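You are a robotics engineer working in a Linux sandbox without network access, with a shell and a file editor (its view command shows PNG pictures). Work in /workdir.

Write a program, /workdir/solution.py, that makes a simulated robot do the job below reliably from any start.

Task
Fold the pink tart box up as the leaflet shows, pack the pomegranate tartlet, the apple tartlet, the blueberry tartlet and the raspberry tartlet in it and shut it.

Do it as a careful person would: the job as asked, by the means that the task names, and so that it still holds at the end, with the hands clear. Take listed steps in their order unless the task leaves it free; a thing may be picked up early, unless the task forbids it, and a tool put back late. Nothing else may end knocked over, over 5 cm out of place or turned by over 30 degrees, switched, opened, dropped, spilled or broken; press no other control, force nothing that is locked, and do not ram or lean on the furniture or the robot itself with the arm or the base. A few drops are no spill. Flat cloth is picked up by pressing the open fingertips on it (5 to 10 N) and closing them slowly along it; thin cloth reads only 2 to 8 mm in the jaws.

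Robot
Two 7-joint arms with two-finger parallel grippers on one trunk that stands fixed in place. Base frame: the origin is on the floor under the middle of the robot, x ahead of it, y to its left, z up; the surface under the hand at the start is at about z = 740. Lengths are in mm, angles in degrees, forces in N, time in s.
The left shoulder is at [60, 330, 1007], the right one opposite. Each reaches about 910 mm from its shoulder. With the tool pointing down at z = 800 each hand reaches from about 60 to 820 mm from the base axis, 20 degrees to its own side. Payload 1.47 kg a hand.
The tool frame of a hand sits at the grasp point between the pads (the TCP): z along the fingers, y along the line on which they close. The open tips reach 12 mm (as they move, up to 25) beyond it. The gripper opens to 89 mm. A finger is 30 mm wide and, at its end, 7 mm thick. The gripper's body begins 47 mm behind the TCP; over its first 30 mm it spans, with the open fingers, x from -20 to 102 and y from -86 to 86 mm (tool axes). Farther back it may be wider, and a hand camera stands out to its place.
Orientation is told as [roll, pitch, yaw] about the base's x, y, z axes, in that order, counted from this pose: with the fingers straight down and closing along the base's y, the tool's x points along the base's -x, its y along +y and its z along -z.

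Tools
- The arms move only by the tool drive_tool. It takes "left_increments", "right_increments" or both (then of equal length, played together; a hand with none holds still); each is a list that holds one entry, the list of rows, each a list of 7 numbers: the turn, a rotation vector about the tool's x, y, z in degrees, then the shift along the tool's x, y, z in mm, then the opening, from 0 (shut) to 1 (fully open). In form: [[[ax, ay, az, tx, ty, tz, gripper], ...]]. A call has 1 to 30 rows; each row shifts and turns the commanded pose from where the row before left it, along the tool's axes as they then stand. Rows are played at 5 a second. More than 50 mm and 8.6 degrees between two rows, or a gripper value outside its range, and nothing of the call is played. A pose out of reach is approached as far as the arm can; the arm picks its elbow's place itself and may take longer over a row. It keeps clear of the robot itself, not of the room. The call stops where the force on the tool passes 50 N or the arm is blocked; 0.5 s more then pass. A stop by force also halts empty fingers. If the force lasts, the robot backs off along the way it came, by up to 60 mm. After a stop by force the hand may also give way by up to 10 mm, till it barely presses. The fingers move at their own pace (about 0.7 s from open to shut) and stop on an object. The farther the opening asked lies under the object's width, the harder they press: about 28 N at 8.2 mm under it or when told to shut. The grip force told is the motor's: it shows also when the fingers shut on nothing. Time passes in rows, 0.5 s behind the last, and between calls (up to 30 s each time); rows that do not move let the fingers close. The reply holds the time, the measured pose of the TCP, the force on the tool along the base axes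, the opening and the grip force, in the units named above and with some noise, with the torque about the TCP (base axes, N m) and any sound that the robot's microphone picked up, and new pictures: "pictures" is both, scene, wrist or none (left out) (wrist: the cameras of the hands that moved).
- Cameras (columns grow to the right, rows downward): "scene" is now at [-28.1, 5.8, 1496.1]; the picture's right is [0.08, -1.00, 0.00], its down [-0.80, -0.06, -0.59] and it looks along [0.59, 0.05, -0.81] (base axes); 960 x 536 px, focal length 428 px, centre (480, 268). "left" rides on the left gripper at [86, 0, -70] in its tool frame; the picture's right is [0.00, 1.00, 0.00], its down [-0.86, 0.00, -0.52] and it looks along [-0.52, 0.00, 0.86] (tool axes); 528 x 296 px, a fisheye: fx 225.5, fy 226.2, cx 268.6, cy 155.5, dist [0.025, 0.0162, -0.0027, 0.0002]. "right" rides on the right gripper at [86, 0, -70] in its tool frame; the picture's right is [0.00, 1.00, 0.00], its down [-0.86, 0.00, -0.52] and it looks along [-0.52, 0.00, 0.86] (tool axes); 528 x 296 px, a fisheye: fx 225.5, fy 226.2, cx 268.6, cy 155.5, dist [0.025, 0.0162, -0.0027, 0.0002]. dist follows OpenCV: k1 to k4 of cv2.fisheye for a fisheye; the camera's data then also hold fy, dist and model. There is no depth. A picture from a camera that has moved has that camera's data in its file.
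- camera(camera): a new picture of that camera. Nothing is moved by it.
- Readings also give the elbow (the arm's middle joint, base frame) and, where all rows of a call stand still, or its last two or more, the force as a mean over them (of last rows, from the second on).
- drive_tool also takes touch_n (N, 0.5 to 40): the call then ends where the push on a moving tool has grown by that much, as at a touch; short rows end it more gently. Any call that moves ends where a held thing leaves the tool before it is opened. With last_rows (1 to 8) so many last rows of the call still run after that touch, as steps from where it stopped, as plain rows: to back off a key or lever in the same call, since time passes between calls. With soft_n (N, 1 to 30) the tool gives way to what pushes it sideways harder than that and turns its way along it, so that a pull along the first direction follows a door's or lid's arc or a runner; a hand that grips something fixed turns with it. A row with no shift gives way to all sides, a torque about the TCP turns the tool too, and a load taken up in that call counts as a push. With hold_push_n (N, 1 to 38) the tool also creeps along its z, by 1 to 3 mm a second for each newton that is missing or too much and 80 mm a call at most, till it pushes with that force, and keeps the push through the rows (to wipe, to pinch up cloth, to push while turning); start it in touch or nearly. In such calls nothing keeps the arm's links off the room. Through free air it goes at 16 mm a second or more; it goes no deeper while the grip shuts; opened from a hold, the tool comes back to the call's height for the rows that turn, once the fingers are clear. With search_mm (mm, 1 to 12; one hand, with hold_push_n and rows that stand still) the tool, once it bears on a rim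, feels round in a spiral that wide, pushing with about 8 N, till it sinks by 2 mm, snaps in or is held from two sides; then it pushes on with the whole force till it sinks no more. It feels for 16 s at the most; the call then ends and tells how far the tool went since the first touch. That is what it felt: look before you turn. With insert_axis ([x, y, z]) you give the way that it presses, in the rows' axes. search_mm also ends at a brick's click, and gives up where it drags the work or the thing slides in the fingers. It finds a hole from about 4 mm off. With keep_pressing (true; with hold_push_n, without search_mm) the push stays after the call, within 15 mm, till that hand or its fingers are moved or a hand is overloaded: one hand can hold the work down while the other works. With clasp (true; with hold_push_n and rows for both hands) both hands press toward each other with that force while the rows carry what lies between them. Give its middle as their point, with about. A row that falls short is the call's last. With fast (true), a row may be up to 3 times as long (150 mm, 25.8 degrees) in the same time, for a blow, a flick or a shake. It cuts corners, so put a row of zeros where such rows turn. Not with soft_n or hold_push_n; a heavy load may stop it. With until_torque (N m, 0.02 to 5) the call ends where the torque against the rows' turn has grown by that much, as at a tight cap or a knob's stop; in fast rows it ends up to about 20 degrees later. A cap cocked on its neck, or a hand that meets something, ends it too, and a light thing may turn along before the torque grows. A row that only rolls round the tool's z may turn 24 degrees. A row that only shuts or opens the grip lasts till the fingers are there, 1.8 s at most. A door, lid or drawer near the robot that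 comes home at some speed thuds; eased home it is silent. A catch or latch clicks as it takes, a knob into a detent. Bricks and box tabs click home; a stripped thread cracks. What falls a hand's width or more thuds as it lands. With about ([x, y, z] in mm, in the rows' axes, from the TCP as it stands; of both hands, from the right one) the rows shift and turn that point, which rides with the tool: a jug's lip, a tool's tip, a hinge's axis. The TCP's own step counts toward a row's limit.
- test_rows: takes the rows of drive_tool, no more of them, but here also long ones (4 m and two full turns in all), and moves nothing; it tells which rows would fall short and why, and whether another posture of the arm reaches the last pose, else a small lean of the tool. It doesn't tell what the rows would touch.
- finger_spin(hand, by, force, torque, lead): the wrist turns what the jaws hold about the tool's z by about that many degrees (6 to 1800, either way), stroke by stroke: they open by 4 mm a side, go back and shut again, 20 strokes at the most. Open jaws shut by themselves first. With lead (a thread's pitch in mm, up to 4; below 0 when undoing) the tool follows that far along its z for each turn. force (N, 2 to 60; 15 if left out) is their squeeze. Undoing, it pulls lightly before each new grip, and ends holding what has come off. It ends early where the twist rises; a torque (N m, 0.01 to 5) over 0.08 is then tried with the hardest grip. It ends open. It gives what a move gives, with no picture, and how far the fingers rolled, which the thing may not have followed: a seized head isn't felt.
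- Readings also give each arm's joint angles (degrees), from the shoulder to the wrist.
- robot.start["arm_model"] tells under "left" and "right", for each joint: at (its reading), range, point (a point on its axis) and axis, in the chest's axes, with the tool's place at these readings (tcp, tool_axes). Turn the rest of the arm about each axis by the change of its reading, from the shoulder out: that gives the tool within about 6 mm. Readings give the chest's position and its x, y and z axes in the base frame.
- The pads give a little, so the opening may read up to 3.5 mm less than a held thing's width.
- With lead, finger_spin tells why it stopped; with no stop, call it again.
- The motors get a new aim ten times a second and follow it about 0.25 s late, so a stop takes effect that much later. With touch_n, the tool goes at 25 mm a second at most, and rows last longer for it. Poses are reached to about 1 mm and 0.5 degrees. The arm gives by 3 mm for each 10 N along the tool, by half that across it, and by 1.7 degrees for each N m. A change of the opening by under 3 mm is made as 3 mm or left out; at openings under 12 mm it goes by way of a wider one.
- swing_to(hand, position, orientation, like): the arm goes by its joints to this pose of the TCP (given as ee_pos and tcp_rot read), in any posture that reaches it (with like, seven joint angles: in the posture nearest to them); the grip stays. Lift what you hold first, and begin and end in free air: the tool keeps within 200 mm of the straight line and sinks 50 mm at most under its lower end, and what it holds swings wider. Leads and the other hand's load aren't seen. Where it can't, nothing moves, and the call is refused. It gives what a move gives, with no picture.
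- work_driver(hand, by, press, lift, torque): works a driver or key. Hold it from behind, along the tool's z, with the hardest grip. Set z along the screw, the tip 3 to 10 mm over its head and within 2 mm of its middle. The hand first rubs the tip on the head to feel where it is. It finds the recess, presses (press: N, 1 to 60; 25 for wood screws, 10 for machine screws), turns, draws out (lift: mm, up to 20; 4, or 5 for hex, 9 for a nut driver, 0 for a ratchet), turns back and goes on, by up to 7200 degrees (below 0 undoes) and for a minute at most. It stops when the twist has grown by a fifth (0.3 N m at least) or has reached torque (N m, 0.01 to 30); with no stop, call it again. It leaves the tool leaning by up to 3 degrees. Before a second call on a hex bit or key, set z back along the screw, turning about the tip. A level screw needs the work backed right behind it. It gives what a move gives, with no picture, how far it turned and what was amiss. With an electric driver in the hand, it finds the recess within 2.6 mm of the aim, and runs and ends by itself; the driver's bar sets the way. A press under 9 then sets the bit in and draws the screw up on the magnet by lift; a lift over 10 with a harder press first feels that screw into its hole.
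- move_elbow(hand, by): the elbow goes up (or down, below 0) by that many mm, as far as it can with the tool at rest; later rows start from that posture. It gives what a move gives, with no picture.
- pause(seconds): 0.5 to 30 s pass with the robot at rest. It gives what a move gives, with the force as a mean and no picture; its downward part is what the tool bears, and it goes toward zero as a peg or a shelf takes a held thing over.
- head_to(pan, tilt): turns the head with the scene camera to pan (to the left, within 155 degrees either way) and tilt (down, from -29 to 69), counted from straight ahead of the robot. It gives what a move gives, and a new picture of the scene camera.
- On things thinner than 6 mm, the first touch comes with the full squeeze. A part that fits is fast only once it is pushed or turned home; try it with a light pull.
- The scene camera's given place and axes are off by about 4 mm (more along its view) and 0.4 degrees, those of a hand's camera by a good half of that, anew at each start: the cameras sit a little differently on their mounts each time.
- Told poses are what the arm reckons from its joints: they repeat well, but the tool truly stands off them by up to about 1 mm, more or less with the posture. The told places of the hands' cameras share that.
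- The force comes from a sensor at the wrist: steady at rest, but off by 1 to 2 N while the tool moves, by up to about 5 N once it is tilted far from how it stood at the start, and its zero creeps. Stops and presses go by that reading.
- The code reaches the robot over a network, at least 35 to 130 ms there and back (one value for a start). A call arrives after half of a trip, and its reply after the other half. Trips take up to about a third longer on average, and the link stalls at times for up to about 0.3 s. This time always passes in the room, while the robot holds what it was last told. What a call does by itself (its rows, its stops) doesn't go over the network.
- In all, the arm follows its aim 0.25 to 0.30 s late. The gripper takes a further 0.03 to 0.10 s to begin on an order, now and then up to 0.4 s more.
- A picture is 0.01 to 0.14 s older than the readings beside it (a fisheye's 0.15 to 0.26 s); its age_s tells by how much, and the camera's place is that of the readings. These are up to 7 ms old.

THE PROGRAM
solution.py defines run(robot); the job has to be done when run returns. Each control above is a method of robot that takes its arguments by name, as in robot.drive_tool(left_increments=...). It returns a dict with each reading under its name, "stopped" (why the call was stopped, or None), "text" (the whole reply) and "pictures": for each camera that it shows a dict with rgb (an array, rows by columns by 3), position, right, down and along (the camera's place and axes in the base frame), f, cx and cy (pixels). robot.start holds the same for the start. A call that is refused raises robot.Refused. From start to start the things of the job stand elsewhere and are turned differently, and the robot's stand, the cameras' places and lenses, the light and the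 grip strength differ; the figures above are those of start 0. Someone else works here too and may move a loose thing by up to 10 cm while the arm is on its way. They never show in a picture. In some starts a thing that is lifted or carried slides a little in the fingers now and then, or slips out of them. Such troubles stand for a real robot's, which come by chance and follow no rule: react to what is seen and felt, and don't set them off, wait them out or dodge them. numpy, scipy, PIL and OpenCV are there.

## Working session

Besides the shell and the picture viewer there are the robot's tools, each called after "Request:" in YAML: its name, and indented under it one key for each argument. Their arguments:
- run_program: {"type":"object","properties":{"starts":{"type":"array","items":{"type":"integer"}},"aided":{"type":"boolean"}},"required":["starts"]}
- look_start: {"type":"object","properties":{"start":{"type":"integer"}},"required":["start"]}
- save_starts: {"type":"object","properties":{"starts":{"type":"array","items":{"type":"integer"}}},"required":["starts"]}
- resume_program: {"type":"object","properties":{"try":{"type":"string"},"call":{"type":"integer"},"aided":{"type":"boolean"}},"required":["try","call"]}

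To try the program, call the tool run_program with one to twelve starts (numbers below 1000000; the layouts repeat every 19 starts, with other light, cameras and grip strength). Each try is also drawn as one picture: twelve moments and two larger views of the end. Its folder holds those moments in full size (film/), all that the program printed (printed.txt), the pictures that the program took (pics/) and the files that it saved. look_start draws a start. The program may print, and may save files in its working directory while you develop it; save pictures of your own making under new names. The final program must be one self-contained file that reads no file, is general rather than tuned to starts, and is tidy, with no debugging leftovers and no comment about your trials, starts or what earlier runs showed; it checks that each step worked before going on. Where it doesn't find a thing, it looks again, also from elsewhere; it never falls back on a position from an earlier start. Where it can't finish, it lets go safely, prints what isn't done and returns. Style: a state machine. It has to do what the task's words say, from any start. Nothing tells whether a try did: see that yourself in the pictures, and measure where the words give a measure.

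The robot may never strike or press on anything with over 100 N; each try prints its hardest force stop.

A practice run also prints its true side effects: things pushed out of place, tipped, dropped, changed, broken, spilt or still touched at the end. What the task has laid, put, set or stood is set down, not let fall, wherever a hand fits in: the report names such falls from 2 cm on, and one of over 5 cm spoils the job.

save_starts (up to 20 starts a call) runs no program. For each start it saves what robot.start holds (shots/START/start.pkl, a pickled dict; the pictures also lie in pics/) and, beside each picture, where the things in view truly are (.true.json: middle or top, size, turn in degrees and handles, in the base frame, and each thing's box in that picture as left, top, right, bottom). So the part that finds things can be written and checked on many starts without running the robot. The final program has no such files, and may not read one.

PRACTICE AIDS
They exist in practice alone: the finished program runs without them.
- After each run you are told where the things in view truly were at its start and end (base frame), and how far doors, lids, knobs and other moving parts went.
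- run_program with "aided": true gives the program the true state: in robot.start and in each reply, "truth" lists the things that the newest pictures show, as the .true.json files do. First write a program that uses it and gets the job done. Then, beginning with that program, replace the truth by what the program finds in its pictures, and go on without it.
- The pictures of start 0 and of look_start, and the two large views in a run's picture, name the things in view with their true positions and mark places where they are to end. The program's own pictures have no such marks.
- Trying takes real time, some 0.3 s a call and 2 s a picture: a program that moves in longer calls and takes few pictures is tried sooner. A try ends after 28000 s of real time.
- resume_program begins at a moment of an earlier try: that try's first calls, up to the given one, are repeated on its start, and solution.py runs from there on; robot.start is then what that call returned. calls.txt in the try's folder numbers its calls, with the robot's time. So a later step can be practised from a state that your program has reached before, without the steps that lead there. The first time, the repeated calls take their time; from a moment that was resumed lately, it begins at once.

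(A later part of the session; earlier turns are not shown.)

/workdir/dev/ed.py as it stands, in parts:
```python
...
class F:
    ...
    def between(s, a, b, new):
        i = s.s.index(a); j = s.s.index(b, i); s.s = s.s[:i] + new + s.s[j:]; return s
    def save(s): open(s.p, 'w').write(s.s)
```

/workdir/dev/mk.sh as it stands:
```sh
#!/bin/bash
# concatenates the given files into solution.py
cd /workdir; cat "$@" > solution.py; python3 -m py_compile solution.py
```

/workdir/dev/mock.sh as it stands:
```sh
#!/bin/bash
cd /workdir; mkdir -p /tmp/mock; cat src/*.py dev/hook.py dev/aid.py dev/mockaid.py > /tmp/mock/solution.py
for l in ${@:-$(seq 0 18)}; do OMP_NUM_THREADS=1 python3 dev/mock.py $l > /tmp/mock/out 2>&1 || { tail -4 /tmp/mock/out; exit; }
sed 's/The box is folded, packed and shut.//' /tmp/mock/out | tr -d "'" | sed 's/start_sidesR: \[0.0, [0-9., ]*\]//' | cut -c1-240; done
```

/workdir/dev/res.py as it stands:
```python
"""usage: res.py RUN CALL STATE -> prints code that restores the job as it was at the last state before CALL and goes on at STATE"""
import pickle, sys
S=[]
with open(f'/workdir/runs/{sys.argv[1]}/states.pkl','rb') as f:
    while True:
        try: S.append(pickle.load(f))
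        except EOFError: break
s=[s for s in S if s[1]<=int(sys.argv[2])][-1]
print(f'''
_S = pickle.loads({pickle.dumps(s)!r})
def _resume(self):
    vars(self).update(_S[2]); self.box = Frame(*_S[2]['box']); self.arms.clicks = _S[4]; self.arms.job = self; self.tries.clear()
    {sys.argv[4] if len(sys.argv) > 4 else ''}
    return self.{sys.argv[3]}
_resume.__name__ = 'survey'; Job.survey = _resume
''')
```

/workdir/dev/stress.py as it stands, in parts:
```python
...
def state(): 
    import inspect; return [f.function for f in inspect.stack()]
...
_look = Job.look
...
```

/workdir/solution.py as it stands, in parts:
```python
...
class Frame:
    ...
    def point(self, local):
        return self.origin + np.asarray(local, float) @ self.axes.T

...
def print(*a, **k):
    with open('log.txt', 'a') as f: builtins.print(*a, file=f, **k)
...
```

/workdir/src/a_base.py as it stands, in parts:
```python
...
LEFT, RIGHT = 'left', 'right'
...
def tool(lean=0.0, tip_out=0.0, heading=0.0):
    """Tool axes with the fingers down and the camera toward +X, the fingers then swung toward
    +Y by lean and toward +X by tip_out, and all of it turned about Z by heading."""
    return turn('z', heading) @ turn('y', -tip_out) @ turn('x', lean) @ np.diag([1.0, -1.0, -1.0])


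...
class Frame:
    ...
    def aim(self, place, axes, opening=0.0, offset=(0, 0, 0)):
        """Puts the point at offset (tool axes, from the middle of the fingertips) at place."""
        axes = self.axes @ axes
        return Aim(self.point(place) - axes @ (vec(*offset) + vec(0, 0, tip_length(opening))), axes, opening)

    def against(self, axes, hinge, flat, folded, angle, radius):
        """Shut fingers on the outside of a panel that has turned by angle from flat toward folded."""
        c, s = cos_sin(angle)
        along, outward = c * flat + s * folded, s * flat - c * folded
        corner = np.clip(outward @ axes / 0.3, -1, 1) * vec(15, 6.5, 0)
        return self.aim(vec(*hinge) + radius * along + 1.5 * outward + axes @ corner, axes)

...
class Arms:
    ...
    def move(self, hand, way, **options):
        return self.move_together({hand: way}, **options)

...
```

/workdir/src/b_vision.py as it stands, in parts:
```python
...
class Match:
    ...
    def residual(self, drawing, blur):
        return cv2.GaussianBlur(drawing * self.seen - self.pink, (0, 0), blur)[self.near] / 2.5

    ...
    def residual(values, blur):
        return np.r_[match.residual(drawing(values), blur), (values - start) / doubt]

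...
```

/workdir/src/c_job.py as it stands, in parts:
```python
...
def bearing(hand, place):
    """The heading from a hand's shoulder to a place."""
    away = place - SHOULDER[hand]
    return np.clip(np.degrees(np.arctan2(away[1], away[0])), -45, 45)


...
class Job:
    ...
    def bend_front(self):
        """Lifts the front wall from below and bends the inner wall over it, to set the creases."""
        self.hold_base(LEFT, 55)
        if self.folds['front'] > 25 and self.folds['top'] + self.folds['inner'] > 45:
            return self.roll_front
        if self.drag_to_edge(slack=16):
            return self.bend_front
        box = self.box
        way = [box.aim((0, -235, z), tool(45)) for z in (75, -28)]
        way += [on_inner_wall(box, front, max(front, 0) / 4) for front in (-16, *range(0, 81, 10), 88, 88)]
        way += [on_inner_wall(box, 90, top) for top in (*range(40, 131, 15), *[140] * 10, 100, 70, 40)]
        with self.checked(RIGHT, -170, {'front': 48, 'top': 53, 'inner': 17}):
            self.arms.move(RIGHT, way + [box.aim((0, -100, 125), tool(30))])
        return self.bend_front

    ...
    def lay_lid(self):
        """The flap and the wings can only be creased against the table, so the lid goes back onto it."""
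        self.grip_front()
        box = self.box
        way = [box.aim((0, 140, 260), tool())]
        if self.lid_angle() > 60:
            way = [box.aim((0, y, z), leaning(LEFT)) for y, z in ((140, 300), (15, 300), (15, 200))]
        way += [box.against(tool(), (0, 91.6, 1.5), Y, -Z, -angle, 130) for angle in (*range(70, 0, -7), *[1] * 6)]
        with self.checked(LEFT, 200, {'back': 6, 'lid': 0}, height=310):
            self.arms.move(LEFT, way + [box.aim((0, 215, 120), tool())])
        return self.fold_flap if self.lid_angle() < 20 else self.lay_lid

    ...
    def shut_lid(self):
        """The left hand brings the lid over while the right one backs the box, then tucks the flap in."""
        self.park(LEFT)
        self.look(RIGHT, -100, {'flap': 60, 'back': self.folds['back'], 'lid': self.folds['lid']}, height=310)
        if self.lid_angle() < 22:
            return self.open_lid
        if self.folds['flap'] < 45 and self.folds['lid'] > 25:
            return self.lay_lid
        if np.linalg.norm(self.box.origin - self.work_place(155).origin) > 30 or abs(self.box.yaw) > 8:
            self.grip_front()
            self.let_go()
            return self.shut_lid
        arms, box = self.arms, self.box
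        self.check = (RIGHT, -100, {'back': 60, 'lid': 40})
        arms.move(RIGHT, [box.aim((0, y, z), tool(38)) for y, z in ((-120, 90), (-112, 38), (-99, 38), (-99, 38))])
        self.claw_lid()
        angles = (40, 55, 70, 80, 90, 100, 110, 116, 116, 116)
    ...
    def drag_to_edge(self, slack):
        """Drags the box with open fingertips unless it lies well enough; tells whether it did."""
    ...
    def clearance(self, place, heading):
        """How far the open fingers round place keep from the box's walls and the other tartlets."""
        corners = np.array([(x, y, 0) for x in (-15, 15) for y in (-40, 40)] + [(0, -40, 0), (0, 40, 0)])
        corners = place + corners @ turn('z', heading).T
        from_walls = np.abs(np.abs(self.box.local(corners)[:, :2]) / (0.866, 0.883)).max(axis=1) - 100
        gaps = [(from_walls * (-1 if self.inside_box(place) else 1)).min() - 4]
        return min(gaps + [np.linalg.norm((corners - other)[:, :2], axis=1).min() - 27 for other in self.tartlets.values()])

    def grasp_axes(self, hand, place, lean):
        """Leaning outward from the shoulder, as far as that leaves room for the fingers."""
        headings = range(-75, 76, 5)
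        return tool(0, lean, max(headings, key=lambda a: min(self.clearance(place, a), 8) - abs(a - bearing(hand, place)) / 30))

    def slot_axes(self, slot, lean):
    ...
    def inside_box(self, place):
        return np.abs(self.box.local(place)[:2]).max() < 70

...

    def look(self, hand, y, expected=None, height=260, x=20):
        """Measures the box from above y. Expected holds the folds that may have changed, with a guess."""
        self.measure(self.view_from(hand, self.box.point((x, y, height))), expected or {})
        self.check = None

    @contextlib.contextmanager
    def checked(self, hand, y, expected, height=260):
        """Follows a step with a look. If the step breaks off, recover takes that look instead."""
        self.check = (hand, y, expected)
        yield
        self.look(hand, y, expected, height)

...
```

```bash
cd /workdir && ls runs | tail -1; d=runs/$(ls runs | tail -1); grep -v '^  #' $d/log.txt | cut -c1-170 | head -50; grep '^  #' $d/log.txt | grep -E 'stopped|reach' | cut -c1-250 | head
```

```text
040_start172
== shut_lid t668 #2
   box [ 441.8 -141.3] -0.7 m1 err [-1.2  2.7] 0.3 tilt 0 back=55 lid=52/55 flap=36/32
== lay_lid t672 #5
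   box [ 437.7 -145.8] -0.4 m1 err [-2.3 -0.8] -0.4 tilt 0 back=-2/0 lid=10
== fold_flap t690 #11
   box [ 437.1 -148.4] -1.0 m1 err [-1.9 -1.4] 0.0 tilt 0 back=-1/0 lid=5/3 flap=59/61
== fold_flap t724 #29
== fold_wings t724 #29
== open_lid t724 #29
   box [ 438.6 -148. ] -0.4 m1 err [-2.4 -2. ] -0.4 tilt 0 back=6/4 lid=13
== open_lid t754 #41
   box [ 438.6 -150.5] -0.8 m1 err [-2.4 -1.5] -0.8 tilt 0 back=6/5 lid=13
== open_lid t775 #50
   box [ 438.5 -153.5] -1.1 m1 err [-2.5 -2.5] -0.1 tilt 0 back=7/5 lid=12
== open_lid t798 #60
   box [ 438.3 -155.6] -1.5 m1 err [-1.7 -1.6] -0.5 tilt 0 back=5/5 lid=14
== open_lid t820 #70
   box [ 438.1 -157.9] -1.8 m1 err [-1.9 -1.9] -0.8 tilt 0 back=7/5 lid=12
== open_lid t842 #80
   box [ 437.5 -160.2] -2.1 m1 err [-2.5 -1.2] -0.1 tilt 0 back=6/5 lid=13
== open_lid t864 #90
   box [ 436.8 -162.2] -2.3 m1 err [-2.2 -1.2] -0.3 tilt 0 back=6/5 lid=13
== open_lid t888 #100
   box [ 436.2 -164.6] -2.7 m1 err [-1.8 -1.6] -0.7 tilt 0 back=7/5 lid=11
== finish t916 #113
Not done: stopped at "open lid"; packed: pomegranate, apple, blueberry, raspberry.
END {'NW': 90.3, 'FW': 92.2, 'lid': 14.0, 'flap': 61.6, 'back': 4.7, 'front': 89.4, 'top': 89.0, 'inner': 90.2, 'NS': 89.8, 'FS': 89.3, 'NBE': 85.1, 'FBE': 85.7, 'FFE': 8
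```

```bash
cd /workdir && grep -A13 -m1 '== open_lid' runs/040_start172/log.txt | cut -c1-170; echo; grep -A13 -m1 '== open_lid' runs/036_start172/log.txt | cut -c1-170
```

```text
== open_lid t724 #29
  #30 t729 drive R [  1.3 -88.5  20.1] F[0.1 0.5 0. ] o9.6/14.0 e1294
  #31 t730 drive R [  0.5 -89.   20.2] F[ 0.3 -0.8  0. ] o9.6/13.4 e1293
  #32 t733 drive L [ -0.  374.7 119.8] F[0.3 0.2 0.3] o0.0/14.7 e1242
  #33 t734 move_ L [ -0.1 374.7 120. ] F[0.5 0.1 0.5] o0.0/14.8 e1298 j[61, -13, -64, 144, 32, 48, -25] by61
  #34 t736 drive L [  0.2 375.4   6.9] F[0.5 0.3 0.3] o0.0/14.8 e1263
  #35 t738 drive R [  0.8 -91.2  20.6] F[ 0.3 -0.5  0. ] o9.6/13.5 e1294
  #36 t739 drive L [  0.4 304.9   8.1] F[0.1 3.  1.6] o0.0/14.3 e1266
  #37 t740 drive R [  1.1 -90.4  19.9] F[-0.8 -4.3  2.6] o9.6/13.6 e1293
  #38 t747 drive L [ -0.5  53.9 199.4] F[0.3 0.7 1.1] o0.0/15.0 e1293
  #39 t752 drive L [  0.2 351.1 279.7] F[0.  0.3 0.5] o0.0/14.1 e1288
  #40 t754 drive L [-37.9 300.7 276.2] F[0.1 0.1 0.9] o0.0/14.7 e1284
   box [ 438.6 -148. ] -0.4 m1 err [-2.4 -2. ] -0.4 tilt 0 back=6/4 lid=13
== open_lid t754 #41

== open_lid t440 #208
  #209 t445 drive R [  0.5 -88.   19.5] F[0.1 0.4 0.7] o9.6/13.8 e1292
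  #210 t446 drive R [ -0.3 -87.8  19.4] F[0.  0.1 0.1] o9.6/13.5 e1292
  #211 t448 drive L [ -0.6 375.6 120.4] F[0.1 0.3 0.8] o0.0/16.2 e1303
  #212 t449 drive L [ -1.2 375.5   6.5] F[0.5 0.  0.7] o0.0/16.7 e1277
  #213 t451 drive R [ -0.3 -91.7  19.7] F[ 0.   0.4 -0.1] o9.6/13.6 e1293
  #214 t452 drive L [ -0.3 306.3   8. ] F[0.3 5.  2.4] o0.0/16.1 e1277
  #215 t454 drive R [ -0.  -90.9  19.3] F[-1.  -4.5  2.7] o9.6/13.7 e1292
  #216 t460 drive L [ -1.3  53.5 198.6] F[0.6 0.9 0.3] o0.0/16.6 e1294
  #217 t464 drive L [ -1.4 350.4 279.7] F[0.1 0.  0.4] o0.0/15.9 e1297
  #218 t466 drive L [-39.2 301.2 276.4] F[0.6 0.  0.9] o0.0/16.2 e1286
   box [ 439.8 -145.1] -0.6 m1 err [-2.2 -0.1] -0.6 tilt 0 back=33 lid=6
== pack t466 #219
  #220 t469 drive R [ -0.  -87.9  18.4] F[-0.   0.2  0.2] o27.6/0.1 e1292
```

View /workdir/runs/040_start172/film.png

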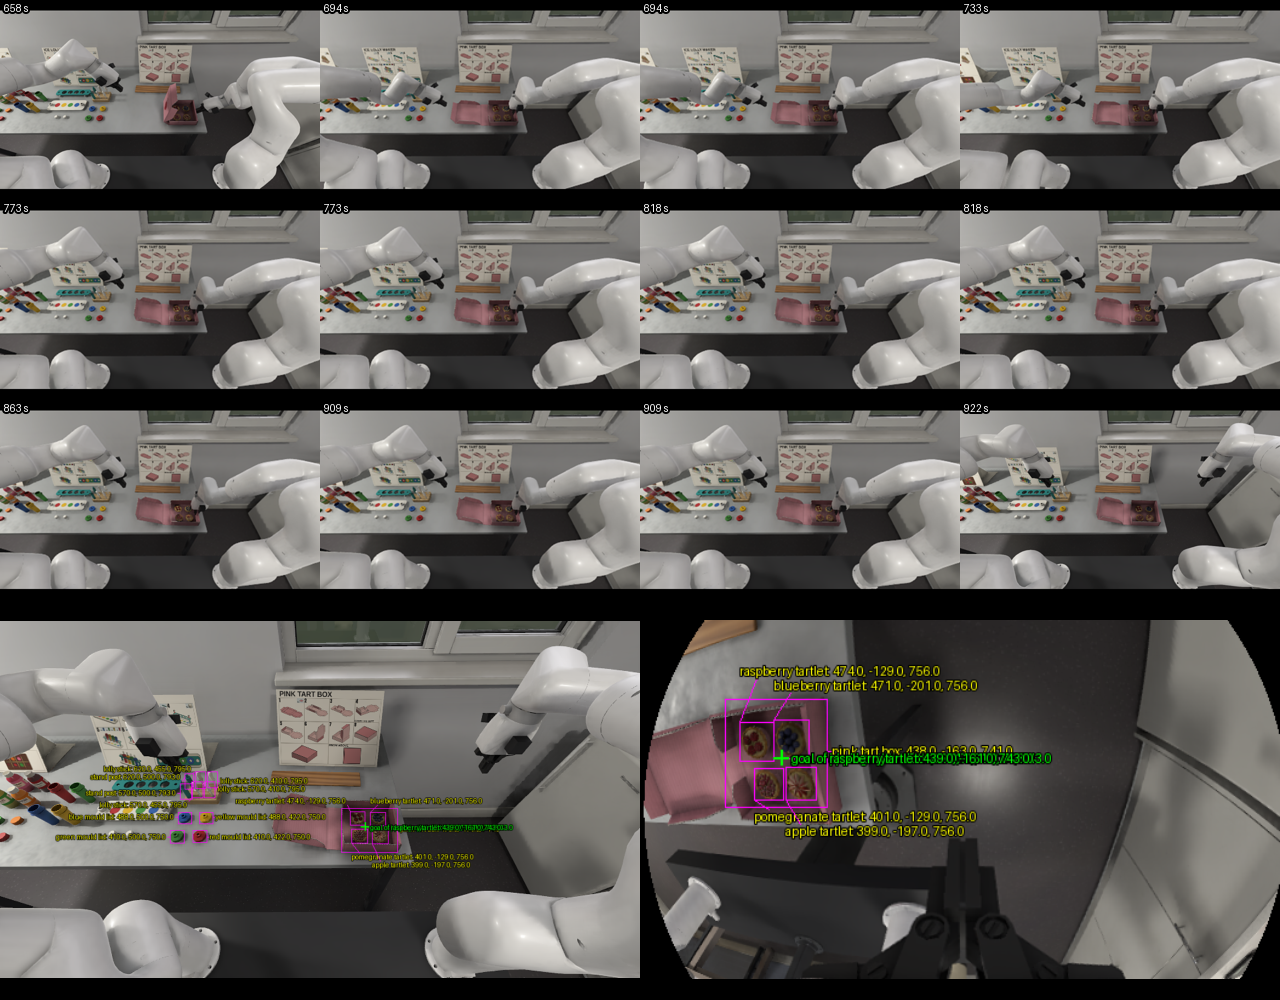

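```bash
cd /workdir && python3 - <<'E'
from dev.ed import F
f=F('src/c_job.py')
f.between("        box = self.box\n        way = [box.aim((0, 140, 260), tool())]", "        return self.fold_flap if", '''        way = [self.box.against(tool(), (0, 91.6, 1.5), Y, -Z, -angle, 130) for angle in (*range(70, 0, -7), *[1] * 6)]
        with self.checked(LEFT, 200, {'back': 6, 'lid': 0}, height=310):
            self.arms.move(LEFT, [self.box.aim((0, 140, 260), tool())] + way + [self.box.aim((0, 215, 120), tool())])
''')
f.sub("""        if self.folds['flap'] < 45 and self.folds['lid'] > 25:
            return self.lay_lid
""", "")
f.save()
E
grep -n '== shut_lid' runs/036_start186/log.txt; python3 dev/res.py 036_start186 318 shut_lid > /tmp/probe.py; dev/mk.sh src/*.py dev/hook.py dev/aid.py /tmp/probe.py
```

```text
345:== shut_lid t582 #301
366:== shut_lid t616 #318
```

Request:
resume_program:
  try: "036_start186"
  call: 318
  aided: true

```text
start 186: the program ran to its end; ended at 655 s after 15 calls; force stops 0; side effects: none; picture: runs/041_start186/film.png
truly, at the start (base frame, mm): pink tart box middle [397.0, -37.0, 741.0], turned -1.0 degrees; pomegranate tartlet middle [595.0, 287.0, 761.0], turned -93.0 degrees; pink tart box inside top [397.0, -35.0, 743.0], turned -1.0 degrees; apple tartlet middle [591.0, 195.0, 761.0], turned -53.0 degrees; blueberry tartlet middle [587.0, 103.0, 761.0], turned -13.0 degrees; raspberry tartlet middle [582.0, 11.0, 761.0], turned 27.0 degrees; pink tart box front wall middle [396.0, -154.0, 741.0], turned to -0.0 degrees (shut 90.0, open 0.0); pink tart box wall top middle [395.0, -183.0, 741.0], turned to -0.0 degrees (shut 90.0, open 0.0); pink tart box right front ear middle [508.0, -156.0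, 741.0], turned to -0.0 degrees (shut 90.0, open 0.0); lolly stick middle [520.0, 510.0, 795.0], turned -90.0 degrees; pink tart box inner wall middle [395.0, -212.0, 741.0], turned to -0.0 degrees (shut 90.0, open 0.0); lolly stick middle [470.0, 510.0, 795.0], turned -90.0 degrees; pink tart box right side middle [510.0, -38.0, 741.0], turned to 0.0 degrees (shut 90.0, open 0.0); lolly stick middle [520.0, 555.0, 795.0], turned -90.0 degrees; pink tart box left front ear middle [284.0, -153.0, 741.0], turned to -0.0 degrees (shut 90.0, open 0.0); pink tart box right lid wing middle [502.0, 194.0, 741.0], turned to 0.0 degrees (shut 90.0, open 0.0)
truly, at the end (base frame, mm): pink tart box middle [384.0, -44.0, 741.0], turned 0.0 degrees; pomegranate tartlet middle [350.0, -8.0, 756.0], turned -132.0 degrees; pink tart box inside top [384.0, -42.0, 743.0], turned 0.0 degrees; apple tartlet middle [350.0, -78.0, 756.0], turned 11.0 degrees; blueberry tartlet middle [419.0, -77.0, 756.0], turned -100.0 degrees; raspberry tartlet middle [420.0, -7.0, 756.0], turned 35.0 degrees; lolly stick middle [470.0, 510.0, 795.0], turned -90.0 degrees; lolly stick middle [520.0, 510.0, 795.0], turned -90.0 degrees; lolly stick middle [470.0, 555.0, 795.0], turned -90.0 degrees; lolly stick middle [520.0, 555.0, 795.0], turned -90.0 degrees; stand post middle [470.0, 600.0, 793.0], turned -90.0 degrees; yellow mould lid middle [388.0, 522.0, 750.0], turned -90.0 degrees; stand post middle [520.0, 600.0, 793.0], turned -90.0 degrees; drying block middle [495.0, 555.0, 753.0], turned -90.0 degrees; red mould lid middle [310.0, 522.0, 750.0], turned -90.0 degrees; blue mould lid middle [388.0, 600.0, 750.0], turned -90.0 degrees
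truly, parts that move: pink tart box front wall turns from 90 (shut) to 0 (open) degrees: -0 at the start, -0 to 90.5 on the way, 89.5 at the end; pink tart box wall top turns from 90 (shut) to 0 (open) degrees: -0 at the start, -0 to 98.5 on the way, 86 at the end; pink tart box right front ear turns from 90 (shut) to 0 (open) degrees: -0 at the start, -59 to 158.7 on the way, 89.6 at the end; pink tart box inner wall turns from 90 (shut) to 0 (open) degrees: -0 at the start, -0 to 112.8 on the way, 93.2 at the end; pink tart box right side turns from 90 (shut) to 0 (open) degrees: 0 at the start, 0 to 154.8 on the way, 90.2 at the end; pink tart box left front ear turns from 90 (shut) to 0 (open) degrees: -0 at the start, -69.5 to 157.9 on the way, 89.6 at the end; pink tart box right lid wing turns from 90 (shut) to 0 (open) degrees: 0 at the start, 0 to 138.1 on the way, 91.6 at the end; pink tart box lid flap turns from 90 (shut) to 0 (open) degrees: 0 at the start, 0 to 96.7 on the way, 87.4 at the end
```

```bash
cd /workdir && d=runs/$(ls runs | tail -1); cut -c1-170 $d/log.txt | head -34
```

```text
== shut_lid t616 #0
  #1 t617 drive R [  -3.4 -100.8  196.8] F[ 0.1 -0.3  0.1] o0.0/21.9 e1268
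   box [383.9 -43.4] -0.1 m1 err [-0.1  0.6] -0.1 tilt 0 back=47 lid=33 flap=60/63
  #3 t621 drive R [ -1.  -99.4  38. ] F[ 0.1 -0.4  0.1] o0.0/21.5 e1299
  #4 t623 drive L [ -0.1 361.  250. ] F[ 0.1 -0.1  0.3] o0.0/20.5 e1290
  #5 t629 drive L [ 0.6 57.7 62.9] F[ 0.5 -0.3  1. ] o88.9/0.1 e1292
  #6 t633 drive R [ -1.1 -72.3  99.2] F[-0.1 -2.8  1.4] o0.0/22.1 e1305
  #7 t635 drive L [ 0.4 55.1 51. ] F[-0.3  1.5  1.2] o88.9/0.1 e1289 R [ -1.  -82.9  60.1] F[ 0.3 -0.9  0.2] o0.0/21.5 e1302
  #8 t637 drive R [ -0.8 -61.7  97.8] F[-0.1 -0.   0. ] o0.0/21.3 e1304
  #9 t639 drive L [ 0.5 54.3 40.9] F[-0.4 -0.2  0.1] o88.9/0.1 e1285 R [ -1.7 -54.6  57.2] F[0.  0.  0.5] o0.0/21.9 e1302
  #10 t645 pause
  #11 t647 drive L [  0.7  54.5 220.2] F[-0.3 -0.1  0.3] o88.9/0.1 e1304
  #12 t650 drive L [ 85.6 441.9 258.8] F[-0.7 -0.4 -0.8] o88.9/0.0 e1301
== check_lid t650 #12
== finish t650 #12
  #13 t652 drive R [ -1.  -54.6 220.2] F[-0.1 -0.4 -0.3] o0.0/21.4 e1295
  #14 t655 drive R [  87.7 -405.4  260.2] F[0.1 0.1 0.3] o0.0/21.8 e1305
   box [385.5 -39.3] 0.5 m3 err [1.5 4.7] 0.5 tilt 0 back=99 lid=85 flap=65
== finish t655 #15
The box is folded, packed and shut.
END {'NW': 92.1, 'FW': 91.6, 'lid': 92.2, 'flap': 87.4, 'back': 87.5, 'front': 89.5, 'top': 86.0, 'inner': 93.2, 'NS': 90.6, 'FS': 90.2, 'NBE': 89.5, 'FBE': 89.5, 'NFE': 
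```

```bash
cd /workdir && python3 - <<'E'
from dev.ed import F
f=F('src/c_job.py')
f.sub("def look(self, hand, y, expected=None, height=260, x=20):", "def look(self, hand, y, expected=None, height=260):")
f.sub("self.box.point((x, y, height))", "self.box.point((20, y, height))")
f.save()
F('dev/stress.py').sub("height=260, x=20):\n    _look(self, hand, y, expected, height, x)", "height=260):\n    _look(self, hand, y, expected, height)").save()
E
dev/mk.sh src/*.py; awk 'length>120{print FILENAME":"FNR": "$0}' src/*.py; python3 -m pyflakes solution.py 2>&1 | head; python3 - <<'E'
import ast,re
s=open('/workdir/solution.py').read(); t=ast.parse(s)
names=[n.name for n in ast.walk(t) if isinstance(n,(ast.FunctionDef,ast.ClassDef))]+[x.id for n in ast.walk(t) if isinstance(n,ast.Assign) for tg in n.targets for x in ast.walk(tg) if isinstance(x,ast.Name) and x.id.isupper()]
print([n for n in set(names) if len(re.findall(r'\b'+n+r'\b',s))<2])
for fn in ast.walk(t):
    if isinstance(fn,ast.FunctionDef):
        used={x.id for x in ast.walk(fn) if isinstance(x,ast.Name) and isinstance(x.ctx,ast.Load)}
        stored={x.id for x in ast.walk(fn) if isinstance(x,ast.Name) and isinstance(x.ctx,ast.Store)}|{a.arg for a in fn.args.args}
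        if stored-used-{'_','self'}: print(fn.name,stored-used-{'_','self'})
E
grep -nE 'open\(|import |#' solution.py | grep -v -- '----' | cut -c1-150
```

```text
src/b_vision.py:197:         slopes = np.array([residual(values + half, blur) - residual(values - half, blur) for half in np.diag(probes) / 2])
src/c_job.py:153:         return self.place_blank if self.drag_to_edge(slack=7 if self.tries['place_blank'] < 6 else 10) else self.start_sides
src/c_job.py:522:         return min(gaps + [np.linalg.norm((corners - other)[:, :2], axis=1).min() - 27 for other in self.tartlets.values()])
src/c_job.py:527:         return tool(0, lean, max(headings, key=lambda a: min(self.clearance(place, a), 8) - abs(a - bearing(hand, place)) / 30))
src/c_job.py:671:         print(f'Not done: stopped at "{state.__name__.replace("_", " ")}"; packed: {", ".join(self.packed) or "nothing"}.')
python3.13: No module named pyflakes
[]
9:import contextlib
10:import re
11:from collections import Counter, namedtuple
13:import cv2
14:import numpy as np
15:from scipy.optimize import linear_sum_assignment
16:from scipy.spatial.transform import Rotation
23:CAMERA = (86, 0, -70)  # in the tool frame
111:        self.gripping = None  # the hand that is meant to have something in its jaws
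174:                # Card that gives way between the jaws is reported as lost; the way goes on from there.
209:        # The arm yields away from its shoulder under load; pressing a little toward it cancels that.
236:Panel = namedtuple('Panel', 'parent hinge outward outline')  # all as they lie in the flat blank
526:# In logs: red over green and green over blue, in the middle and in the band of fruit round it;
527:# the band's light over the rim's; the spread of red over green in the fruit.
558:        floor = 8 if yellow[ground].mean() > 0.14 else 0  # on the wooden board or not
579:END = {LEFT: 1, RIGHT: -1}  # the end of the box, along Y, at which a hand works
581:FRONT_WALL = -88.3  # Y of the middle of the doubled front wall
582:AJAR = 28  # the opening of jaws that pass over that wall
664:    ENTRY = ((160, 67), (130, 86), (70, 86))  # X and height of a carried tartlet on its way in, at Y = 35
672:        self.tartlets, self.packed = {}, {}  # by name: where last seen; in which slot
673:        self.holder = None  # the hand that keeps the box in place
674:        self.check = None  # the look that belongs to the step under way
766:        # The back ear is out of sight from here; the wall that it meets bends it as far as its twin.
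988:        # On the spot, the play of the fingers swallows the first degrees of a turn.
1222:                    arms.set_opening(hand, 0, rows=5)  # or the lid may spring in between the fingers
```

```bash
cd /workdir && python3 - <<'E'
from dev.ed import F
F('src/b_vision.py').sub("""        slopes = np.array([residual(values + half, blur) - residual(values - half, blur) for half in np.diag(probes) / 2])
""", """        slopes = np.array([residual(values + half, blur) - residual(values - half, blur)
                           for half in np.diag(probes) / 2])
""").save()
f=F('src/c_job.py')
f.sub("""        return self.place_blank if self.drag_to_edge(slack=7 if self.tries['place_blank'] < 6 else 10) else self.start_sides
""", """        slack = 7 if self.tries['place_blank'] < 6 else 10
        return self.place_blank if self.drag_to_edge(slack) else self.start_sides
""")
f.sub("""        gaps = [(from_walls * (-1 if self.inside_box(place) else 1)).min() - 4]
        return min(gaps + [np.linalg.norm((corners - other)[:, :2], axis=1).min() - 27 for other in self.tartlets.values()])
""", """        gaps = [np.linalg.norm((corners - other)[:, :2], axis=1).min() - 27 for other in self.tartlets.values()]
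        return min(gaps + [(from_walls * (-1 if self.inside_box(place) else 1)).min() - 4])
""")
f.sub("""        headings = range(-75, 76, 5)
        return tool(0, lean, max(headings, key=lambda a: min(self.clearance(place, a), 8) - abs(a - bearing(hand, place)) / 30))
""", """        merit = lambda heading: min(self.clearance(place, heading), 8) - abs(heading - bearing(hand, place)) / 30
        return tool(0, lean, max(range(-75, 76, 5), key=merit))
""")
f.sub("""        print(f'Not done: stopped at "{state.__name__.replace("_", " ")}"; packed: {", ".join(self.packed) or "nothing"}.')
""", """        step, packed = state.__name__.replace('_', ' '), ', '.join(self.packed) or 'nothing'
        print(f'Not done: the step "{step}" and those after it. Packed: {packed}.')
""")
f.save()
E
dev/mock.sh 0 5 7 10 18 | cut -c1-200; dev/mk.sh src/*.py; cp solution.py final_v1.py; wc -l solution.py
```

```text
L10 L10 R10 R10 0 ok 552 257 {} 
R10 R10 R10 R10 5 ok 552 246 {} 
R10 R10 R10 R10 7 ok 552 252 {} 
L10 L10 L16 R14 10 ok 549 259 {} 
L10 R10 R10 R10 18 ok 567 261 {} 
1319 solution.py
```

Request:
run_program:
  starts: [190,191,193,195,197,198,199,201,202,203,204,208]

```text
start 190: the program ran to its end; ended at 648 s after 312 calls; force stops 0; side effects: none; picture: runs/042_start190/film.png
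truly, at the start (base frame, mm): pink tart box middle [473.0, -86.0, 741.0], turned -3.0 degrees; pomegranate tartlet middle [685.0, 151.0, 761.0], turned -86.0 degrees; pink tart box inside top [473.0, -84.0, 743.0], turned -3.0 degrees; apple tartlet middle [692.0, 59.0, 761.0], turned -46.0 degrees; blueberry tartlet middle [699.0, -32.0, 761.0], turned -6.0 degrees; raspberry tartlet middle [706.0, -124.0, 761.0], turned 34.0 degrees; pink tart box front wall middle [466.0, -203.0, 741.0], turned to -0.0 degrees (shut 90.0, open 0.0); pink tart box wall top middle [465.0, -232.0, 741.0], turned to -0.0 degrees (shut 90.0, open 0.0); pink tart box left front ear middle [354.0, -197.0, 741.0], turned to -0.0 degrees (shut 90.0, open 0.0); pink tart box inner wall middle [463.0, -260.0, 741.0], turned to 0.0 degrees (shut 90.0, open 0.0); pink tart box left side middle [361.0, -80.0, 741.0], turned to 0.0 degrees (shut 90.0, open 0.0); pink tart box right front ear middle [578.0, -209.0, 741.0], turned to -0.0 degrees (shut 90.0, open 0.0); lolly stand base middle [520.0, 645.0, 754.0], turned -90.0 degrees; yellow lolly mould middle [475.0, 842.0, 784.0], turned -90.0 degrees; pink tart box right side middle [585.0, -92.0, 741.0], turned to 0.0 degrees (shut 90.0, open 0.0); green lolly mould middle [575.0, 842.0, 784.0], turned -90.0 degrees
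truly, at the end (base frame, mm): pink tart box middle [442.0, -193.0, 741.0], turned 0.0 degrees; pomegranate tartlet middle [407.0, -158.0, 756.0], turned -116.0 degrees; pink tart box inside top [442.0, -191.0, 743.0], turned 0.0 degrees; apple tartlet middle [406.0, -228.0, 756.0], turned 25.0 degrees; raspberry tartlet middle [477.0, -159.0, 756.0], turned 56.0 degrees; lolly stick middle [570.0, 405.0, 795.0], turned -90.0 degrees; lolly stick middle [570.0, 360.0, 795.0], turned -90.0 degrees; stand post middle [570.0, 450.0, 793.0], turned -90.0 degrees; lolly stick middle [620.0, 405.0, 795.0], turned -90.0 degrees; lolly stick middle [620.0, 360.0, 795.0], turned -90.0 degrees; yellow mould lid middle [488.0, 372.0, 750.0], turned -90.0 degrees; blue mould lid middle [488.0, 450.0, 750.0], turned -90.0 degrees; stand post middle [620.0, 450.0, 793.0], turned -90.0 degrees; red mould lid middle [410.0, 372.0, 750.0], turned -90.0 degrees; green mould lid middle [410.0, 450.0, 750.0], turned -90.0 degrees; pink tart box wall top middle [441.0, -281.0, 793.0], turned to 86.1 degrees (shut 90.0, open 0.0)
truly, parts that move: pink tart box front wall turns from 90 (shut) to 0 (open) degrees: -0 at the start, -0 to 90.5 on the way, 89.4 at the end; pink tart box wall top turns from 90 (shut) to 0 (open) degrees: -0 at the start, -0 to 98.1 on the way, 86.1 at the end; pink tart box left front ear turns from 90 (shut) to 0 (open) degrees: -0 at the start, -70.6 to 126.2 on the way, 89.6 at the end; pink tart box inner wall turns from 90 (shut) to 0 (open) degrees: 0 at the start, 0 to 113.6 on the way, 93.1 at the end; pink tart box left side turns from 90 (shut) to 0 (open) degrees: 0 at the start, 0 to 158.4 on the way, 90 at the end; pink tart box right front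 ear turns from 90 (shut) to 0 (open) degrees: -0 at the start, -27.9 to 158.9 on the way, 89.6 at the end; pink tart box right side turns from 90 (shut) to 0 (open) degrees: 0 at the start, 0 to 146.8 on the way, 89.7 at the end; pink tart box back wall turns from 90 (shut) to 0 (open) degrees: -0 at the start, -0 to 90.5 on the way, 90.5 at the end
The box is folded, packed and shut.

start 191: the program ran to its end; ended at 647 s after 317 calls; force stops 0; side effects: none; picture: runs/042_start191/film.png
truly, at the start (base frame, mm): pink tart box middle [458.0, -23.0, 741.0], turned -7.0 degrees; pomegranate tartlet middle [687.0, 161.0, 761.0], turned -92.0 degrees; pink tart box inside top [458.0, -21.0, 743.0], turned -7.0 degrees; apple tartlet middle [683.0, 69.0, 761.0], turned -52.0 degrees; blueberry tartlet middle [680.0, -23.0, 761.0], turned -12.0 degrees; raspberry tartlet middle [676.0, -115.0, 761.0], turned 28.0 degrees; pink tart box lid middle [485.0, 205.0, 741.0], turned to 0.0 degrees (shut 90.0, open 0.0); pink tart box back wall middle [472.0, 94.0, 741.0], turned to -0.0 degrees (shut 90.0, open 0.0); pink tart box left lid wing middle [384.0, 220.0, 741.0], turned to 0.0 degrees (shut 90.0, open 0.0); pink tart box right lid wing middle [586.0, 196.0, 741.0], turned to 0.0 degrees (shut 90.0, open 0.0); pink tart box left back ear middle [360.0, 106.0, 741.0], turned to 0.0 degrees (shut 90.0, open 0.0); pink tart box lid flap middle [497.0, 312.0, 741.0], turned to 0.0 degrees (shut 90.0, open 0.0); pink tart box right back ear middle [583.0, 80.0, 741.0], turned to 0.0 degrees (shut 90.0, open 0.0); pink tart box front wall middle [444.0, -139.0, 741.0], turned to -0.0 degrees (shut 90.0, open 0.0); pink tart box wall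 top middle [441.0, -168.0, 741.0], turned to -0.0 degrees (shut 90.0, open 0.0); pink tart box inner wall middle [438.0, -196.0, 741.0], turned to 0.0 degrees (shut 90.0, open 0.0)
truly, at the end (base frame, mm): pink tart box middle [443.0, -145.0, 741.0], turned 0.0 degrees; pomegranate tartlet middle [410.0, -110.0, 756.0], turned -122.0 degrees; pink tart box inside top [443.0, -144.0, 743.0], turned 0.0 degrees; apple tartlet middle [409.0, -178.0, 756.0], turned 16.0 degrees; blueberry tartlet middle [479.0, -180.0, 756.0], turned -79.0 degrees; raspberry tartlet middle [478.0, -110.0, 756.0], turned 53.0 degrees; lolly stick middle [570.0, 410.0, 795.0], turned -90.0 degrees; lolly stick middle [570.0, 455.0, 795.0], turned -90.0 degrees; lolly stick middle [620.0, 410.0, 795.0], turned -90.0 degrees; lolly stick middle [620.0, 455.0, 795.0], turned -90.0 degrees; stand post middle [570.0, 500.0, 793.0], turned -90.0 degrees; yellow mould lid middle [488.0, 422.0, 750.0], turned -90.0 degrees; red mould lid middle [410.0, 422.0, 750.0], turned -90.0 degrees; blue mould lid middle [488.0, 500.0, 750.0], turned -90.0 degrees; stand post middle [620.0, 500.0, 793.0], turned -90.0 degrees; green mould lid middle [410.0, 500.0, 750.0], turned -90.0 degrees
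truly, parts that move: pink tart box lid turns from 90 (shut) to 0 (open) degrees: 0 at the start, -2.8 to 92.2 on the way, 92.2 at the end; pink tart box back wall turns from 90 (shut) to 0 (open) degrees: -0 at the start, -0 to 90.5 on the way, 90.5 at the end; pink tart box left lid wing turns from 90 (shut) to 0 (open) degrees: 0 at the start, 0 to 130.1 on the way, 89.5 at the end; pink tart box right lid wing turns from 90 (shut) to 0 (open) degrees: 0 at the start, 0 to 138.5 on the way, 90.8 at the end; pink tart box left back ear turns from 90 (shut) to 0 (open) degrees: 0 at the start, -69.4 to 126.5 on the way, 90 at the end; pink tart box lid flap turns from 90 (shut) to 0 (open) degrees: 0 at the start, 0 to 96.9 on the way, 87.4 at the end; pink tart box right back ear turns from 90 (shut) to 0 (open) degrees: 0 at the start, -34 to 160.5 on the way, 90 at the end; pink tart box front wall turns from 90 (shut) to 0 (open) degrees: -0 at the start, -0 to 90.5 on the way, 89.4 at the end
The box is folded, packed and shut.

start 193: the program ran to its end; ended at 654 s after 313 calls; force stops 0; side effects: none; picture: runs/042_start193/film.png
truly, at the start (base frame, mm): pink tart box middle [475.0, -59.0, 741.0], turned 24.0 degrees; pomegranate tartlet middle [678.0, 7.0, 761.0], turned -85.0 degrees; pink tart box inside top [474.0, -57.0, 743.0], turned 24.0 degrees; apple tartlet middle [685.0, -84.0, 761.0], turned -45.0 degrees; blueberry tartlet middle [693.0, -176.0, 761.0], turned -5.0 degrees; raspberry tartlet middle [700.0, -268.0, 761.0], turned 35.0 degrees; pink tart box back wall middle [428.0, 49.0, 741.0], turned to -0.0 degrees (shut 90.0, open 0.0); pink tart box lid middle [383.0, 152.0, 741.0], turned to 0.0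 degrees (shut 90.0, open 0.0); pink tart box right back ear middle [531.0, 93.0, 741.0], turned to 0.0 degrees (shut 90.0, open 0.0); pink tart box right lid wing middle [475.0, 195.0, 741.0], turned to 0.0 degrees (shut 90.0, open 0.0); pink tart box left front ear middle [419.0, -211.0, 741.0], turned to -0.0 degrees (shut 90.0, open 0.0); pink tart box left lid wing middle [288.0, 114.0, 741.0], turned to 0.0 degrees (shut 90.0, open 0.0); pink tart box left back ear middle [325.0, 4.0, 741.0], turned to 0.0 degrees (shut 90.0, open 0.0); pink tart box lid flap middle [340.0, 250.0, 741.0], turned to 0.0 degrees (shut 90.0, open 0.0); pink tart box right side middle [578.0, -14.0, 741.0], turned to -0.0 degrees (shut 90.0, open 0.0); pink tart box inner wall middle [545.0, -219.0, 741.0], turned to -0.0 degrees (shut 90.0, open 0.0)
truly, at the end (base frame, mm): pink tart box middle [443.0, -194.0, 741.0], turned 0.0 degrees; pomegranate tartlet middle [408.0, -158.0, 756.0], turned -162.0 degrees; pink tart box inside top [443.0, -192.0, 743.0], turned 0.0 degrees; apple tartlet middle [408.0, -227.0, 756.0], turned -21.0 degrees; blueberry tartlet middle [478.0, -228.0, 756.0], turned -66.0 degrees; raspberry tartlet middle [477.0, -159.0, 756.0], turned 78.0 degrees; lolly stick middle [570.0, 405.0, 795.0], turned -90.0 degrees; lolly stick middle [570.0, 360.0, 795.0], turned -90.0 degrees; stand post middle [570.0, 450.0, 793.0], turned -90.0 degrees; lolly stick middle [620.0, 405.0, 795.0], turned -90.0 degrees; lolly stick middle [620.0, 360.0, 795.0], turned -90.0 degrees; yellow mould lid middle [488.0, 372.0, 750.0], turned -90.0 degrees; blue mould lid middle [488.0, 450.0, 750.0], turned -90.0 degrees; red mould lid middle [410.0, 372.0, 750.0], turned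 -90.0 degrees; stand post middle [620.0, 450.0, 793.0], turned -90.0 degrees; green mould lid middle [410.0, 450.0, 750.0], turned -90.0 degrees
truly, parts that move: pink tart box back wall turns from 90 (shut) to 0 (open) degrees: -0 at the start, -0 to 90.5 on the way, 90.5 at the end; pink tart box lid turns from 90 (shut) to 0 (open) degrees: 0 at the start, -2.8 to 92.2 on the way, 92.2 at the end; pink tart box right back ear turns from 90 (shut) to 0 (open) degrees: 0 at the start, -38.3 to 157.1 on the way, 90 at the end; pink tart box right lid wing turns from 90 (shut) to 0 (open) degrees: 0 at the start, 0 to 142.9 on the way, 91.1 at the end; pink tart box left front ear turns from 90 (shut) to 0 (open) degrees: -0 at the start, -70.3 to 125.6 on the way, 89.6 at the end; pink tart box left lid wing turns from 90 (shut) to 0 (open) degrees: 0 at the start, 0 to 127.6 on the way, 88.5 at the end; pink tart box left back ear turns from 90 (shut) to 0 (open) degrees: 0 at the start, -70.3 to 128.6 on the way, 90 at the end; pink tart box lid flap turns from 90 (shut) to 0 (open) degrees: 0 at the start, 0 to 97.8 on the way, 87.4 at the end
The box is folded, packed and shut.

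start 195: the program ran to its end; ended at 647 s after 318 calls; force stops 0; side effects: none; picture: runs/042_start195/film.png
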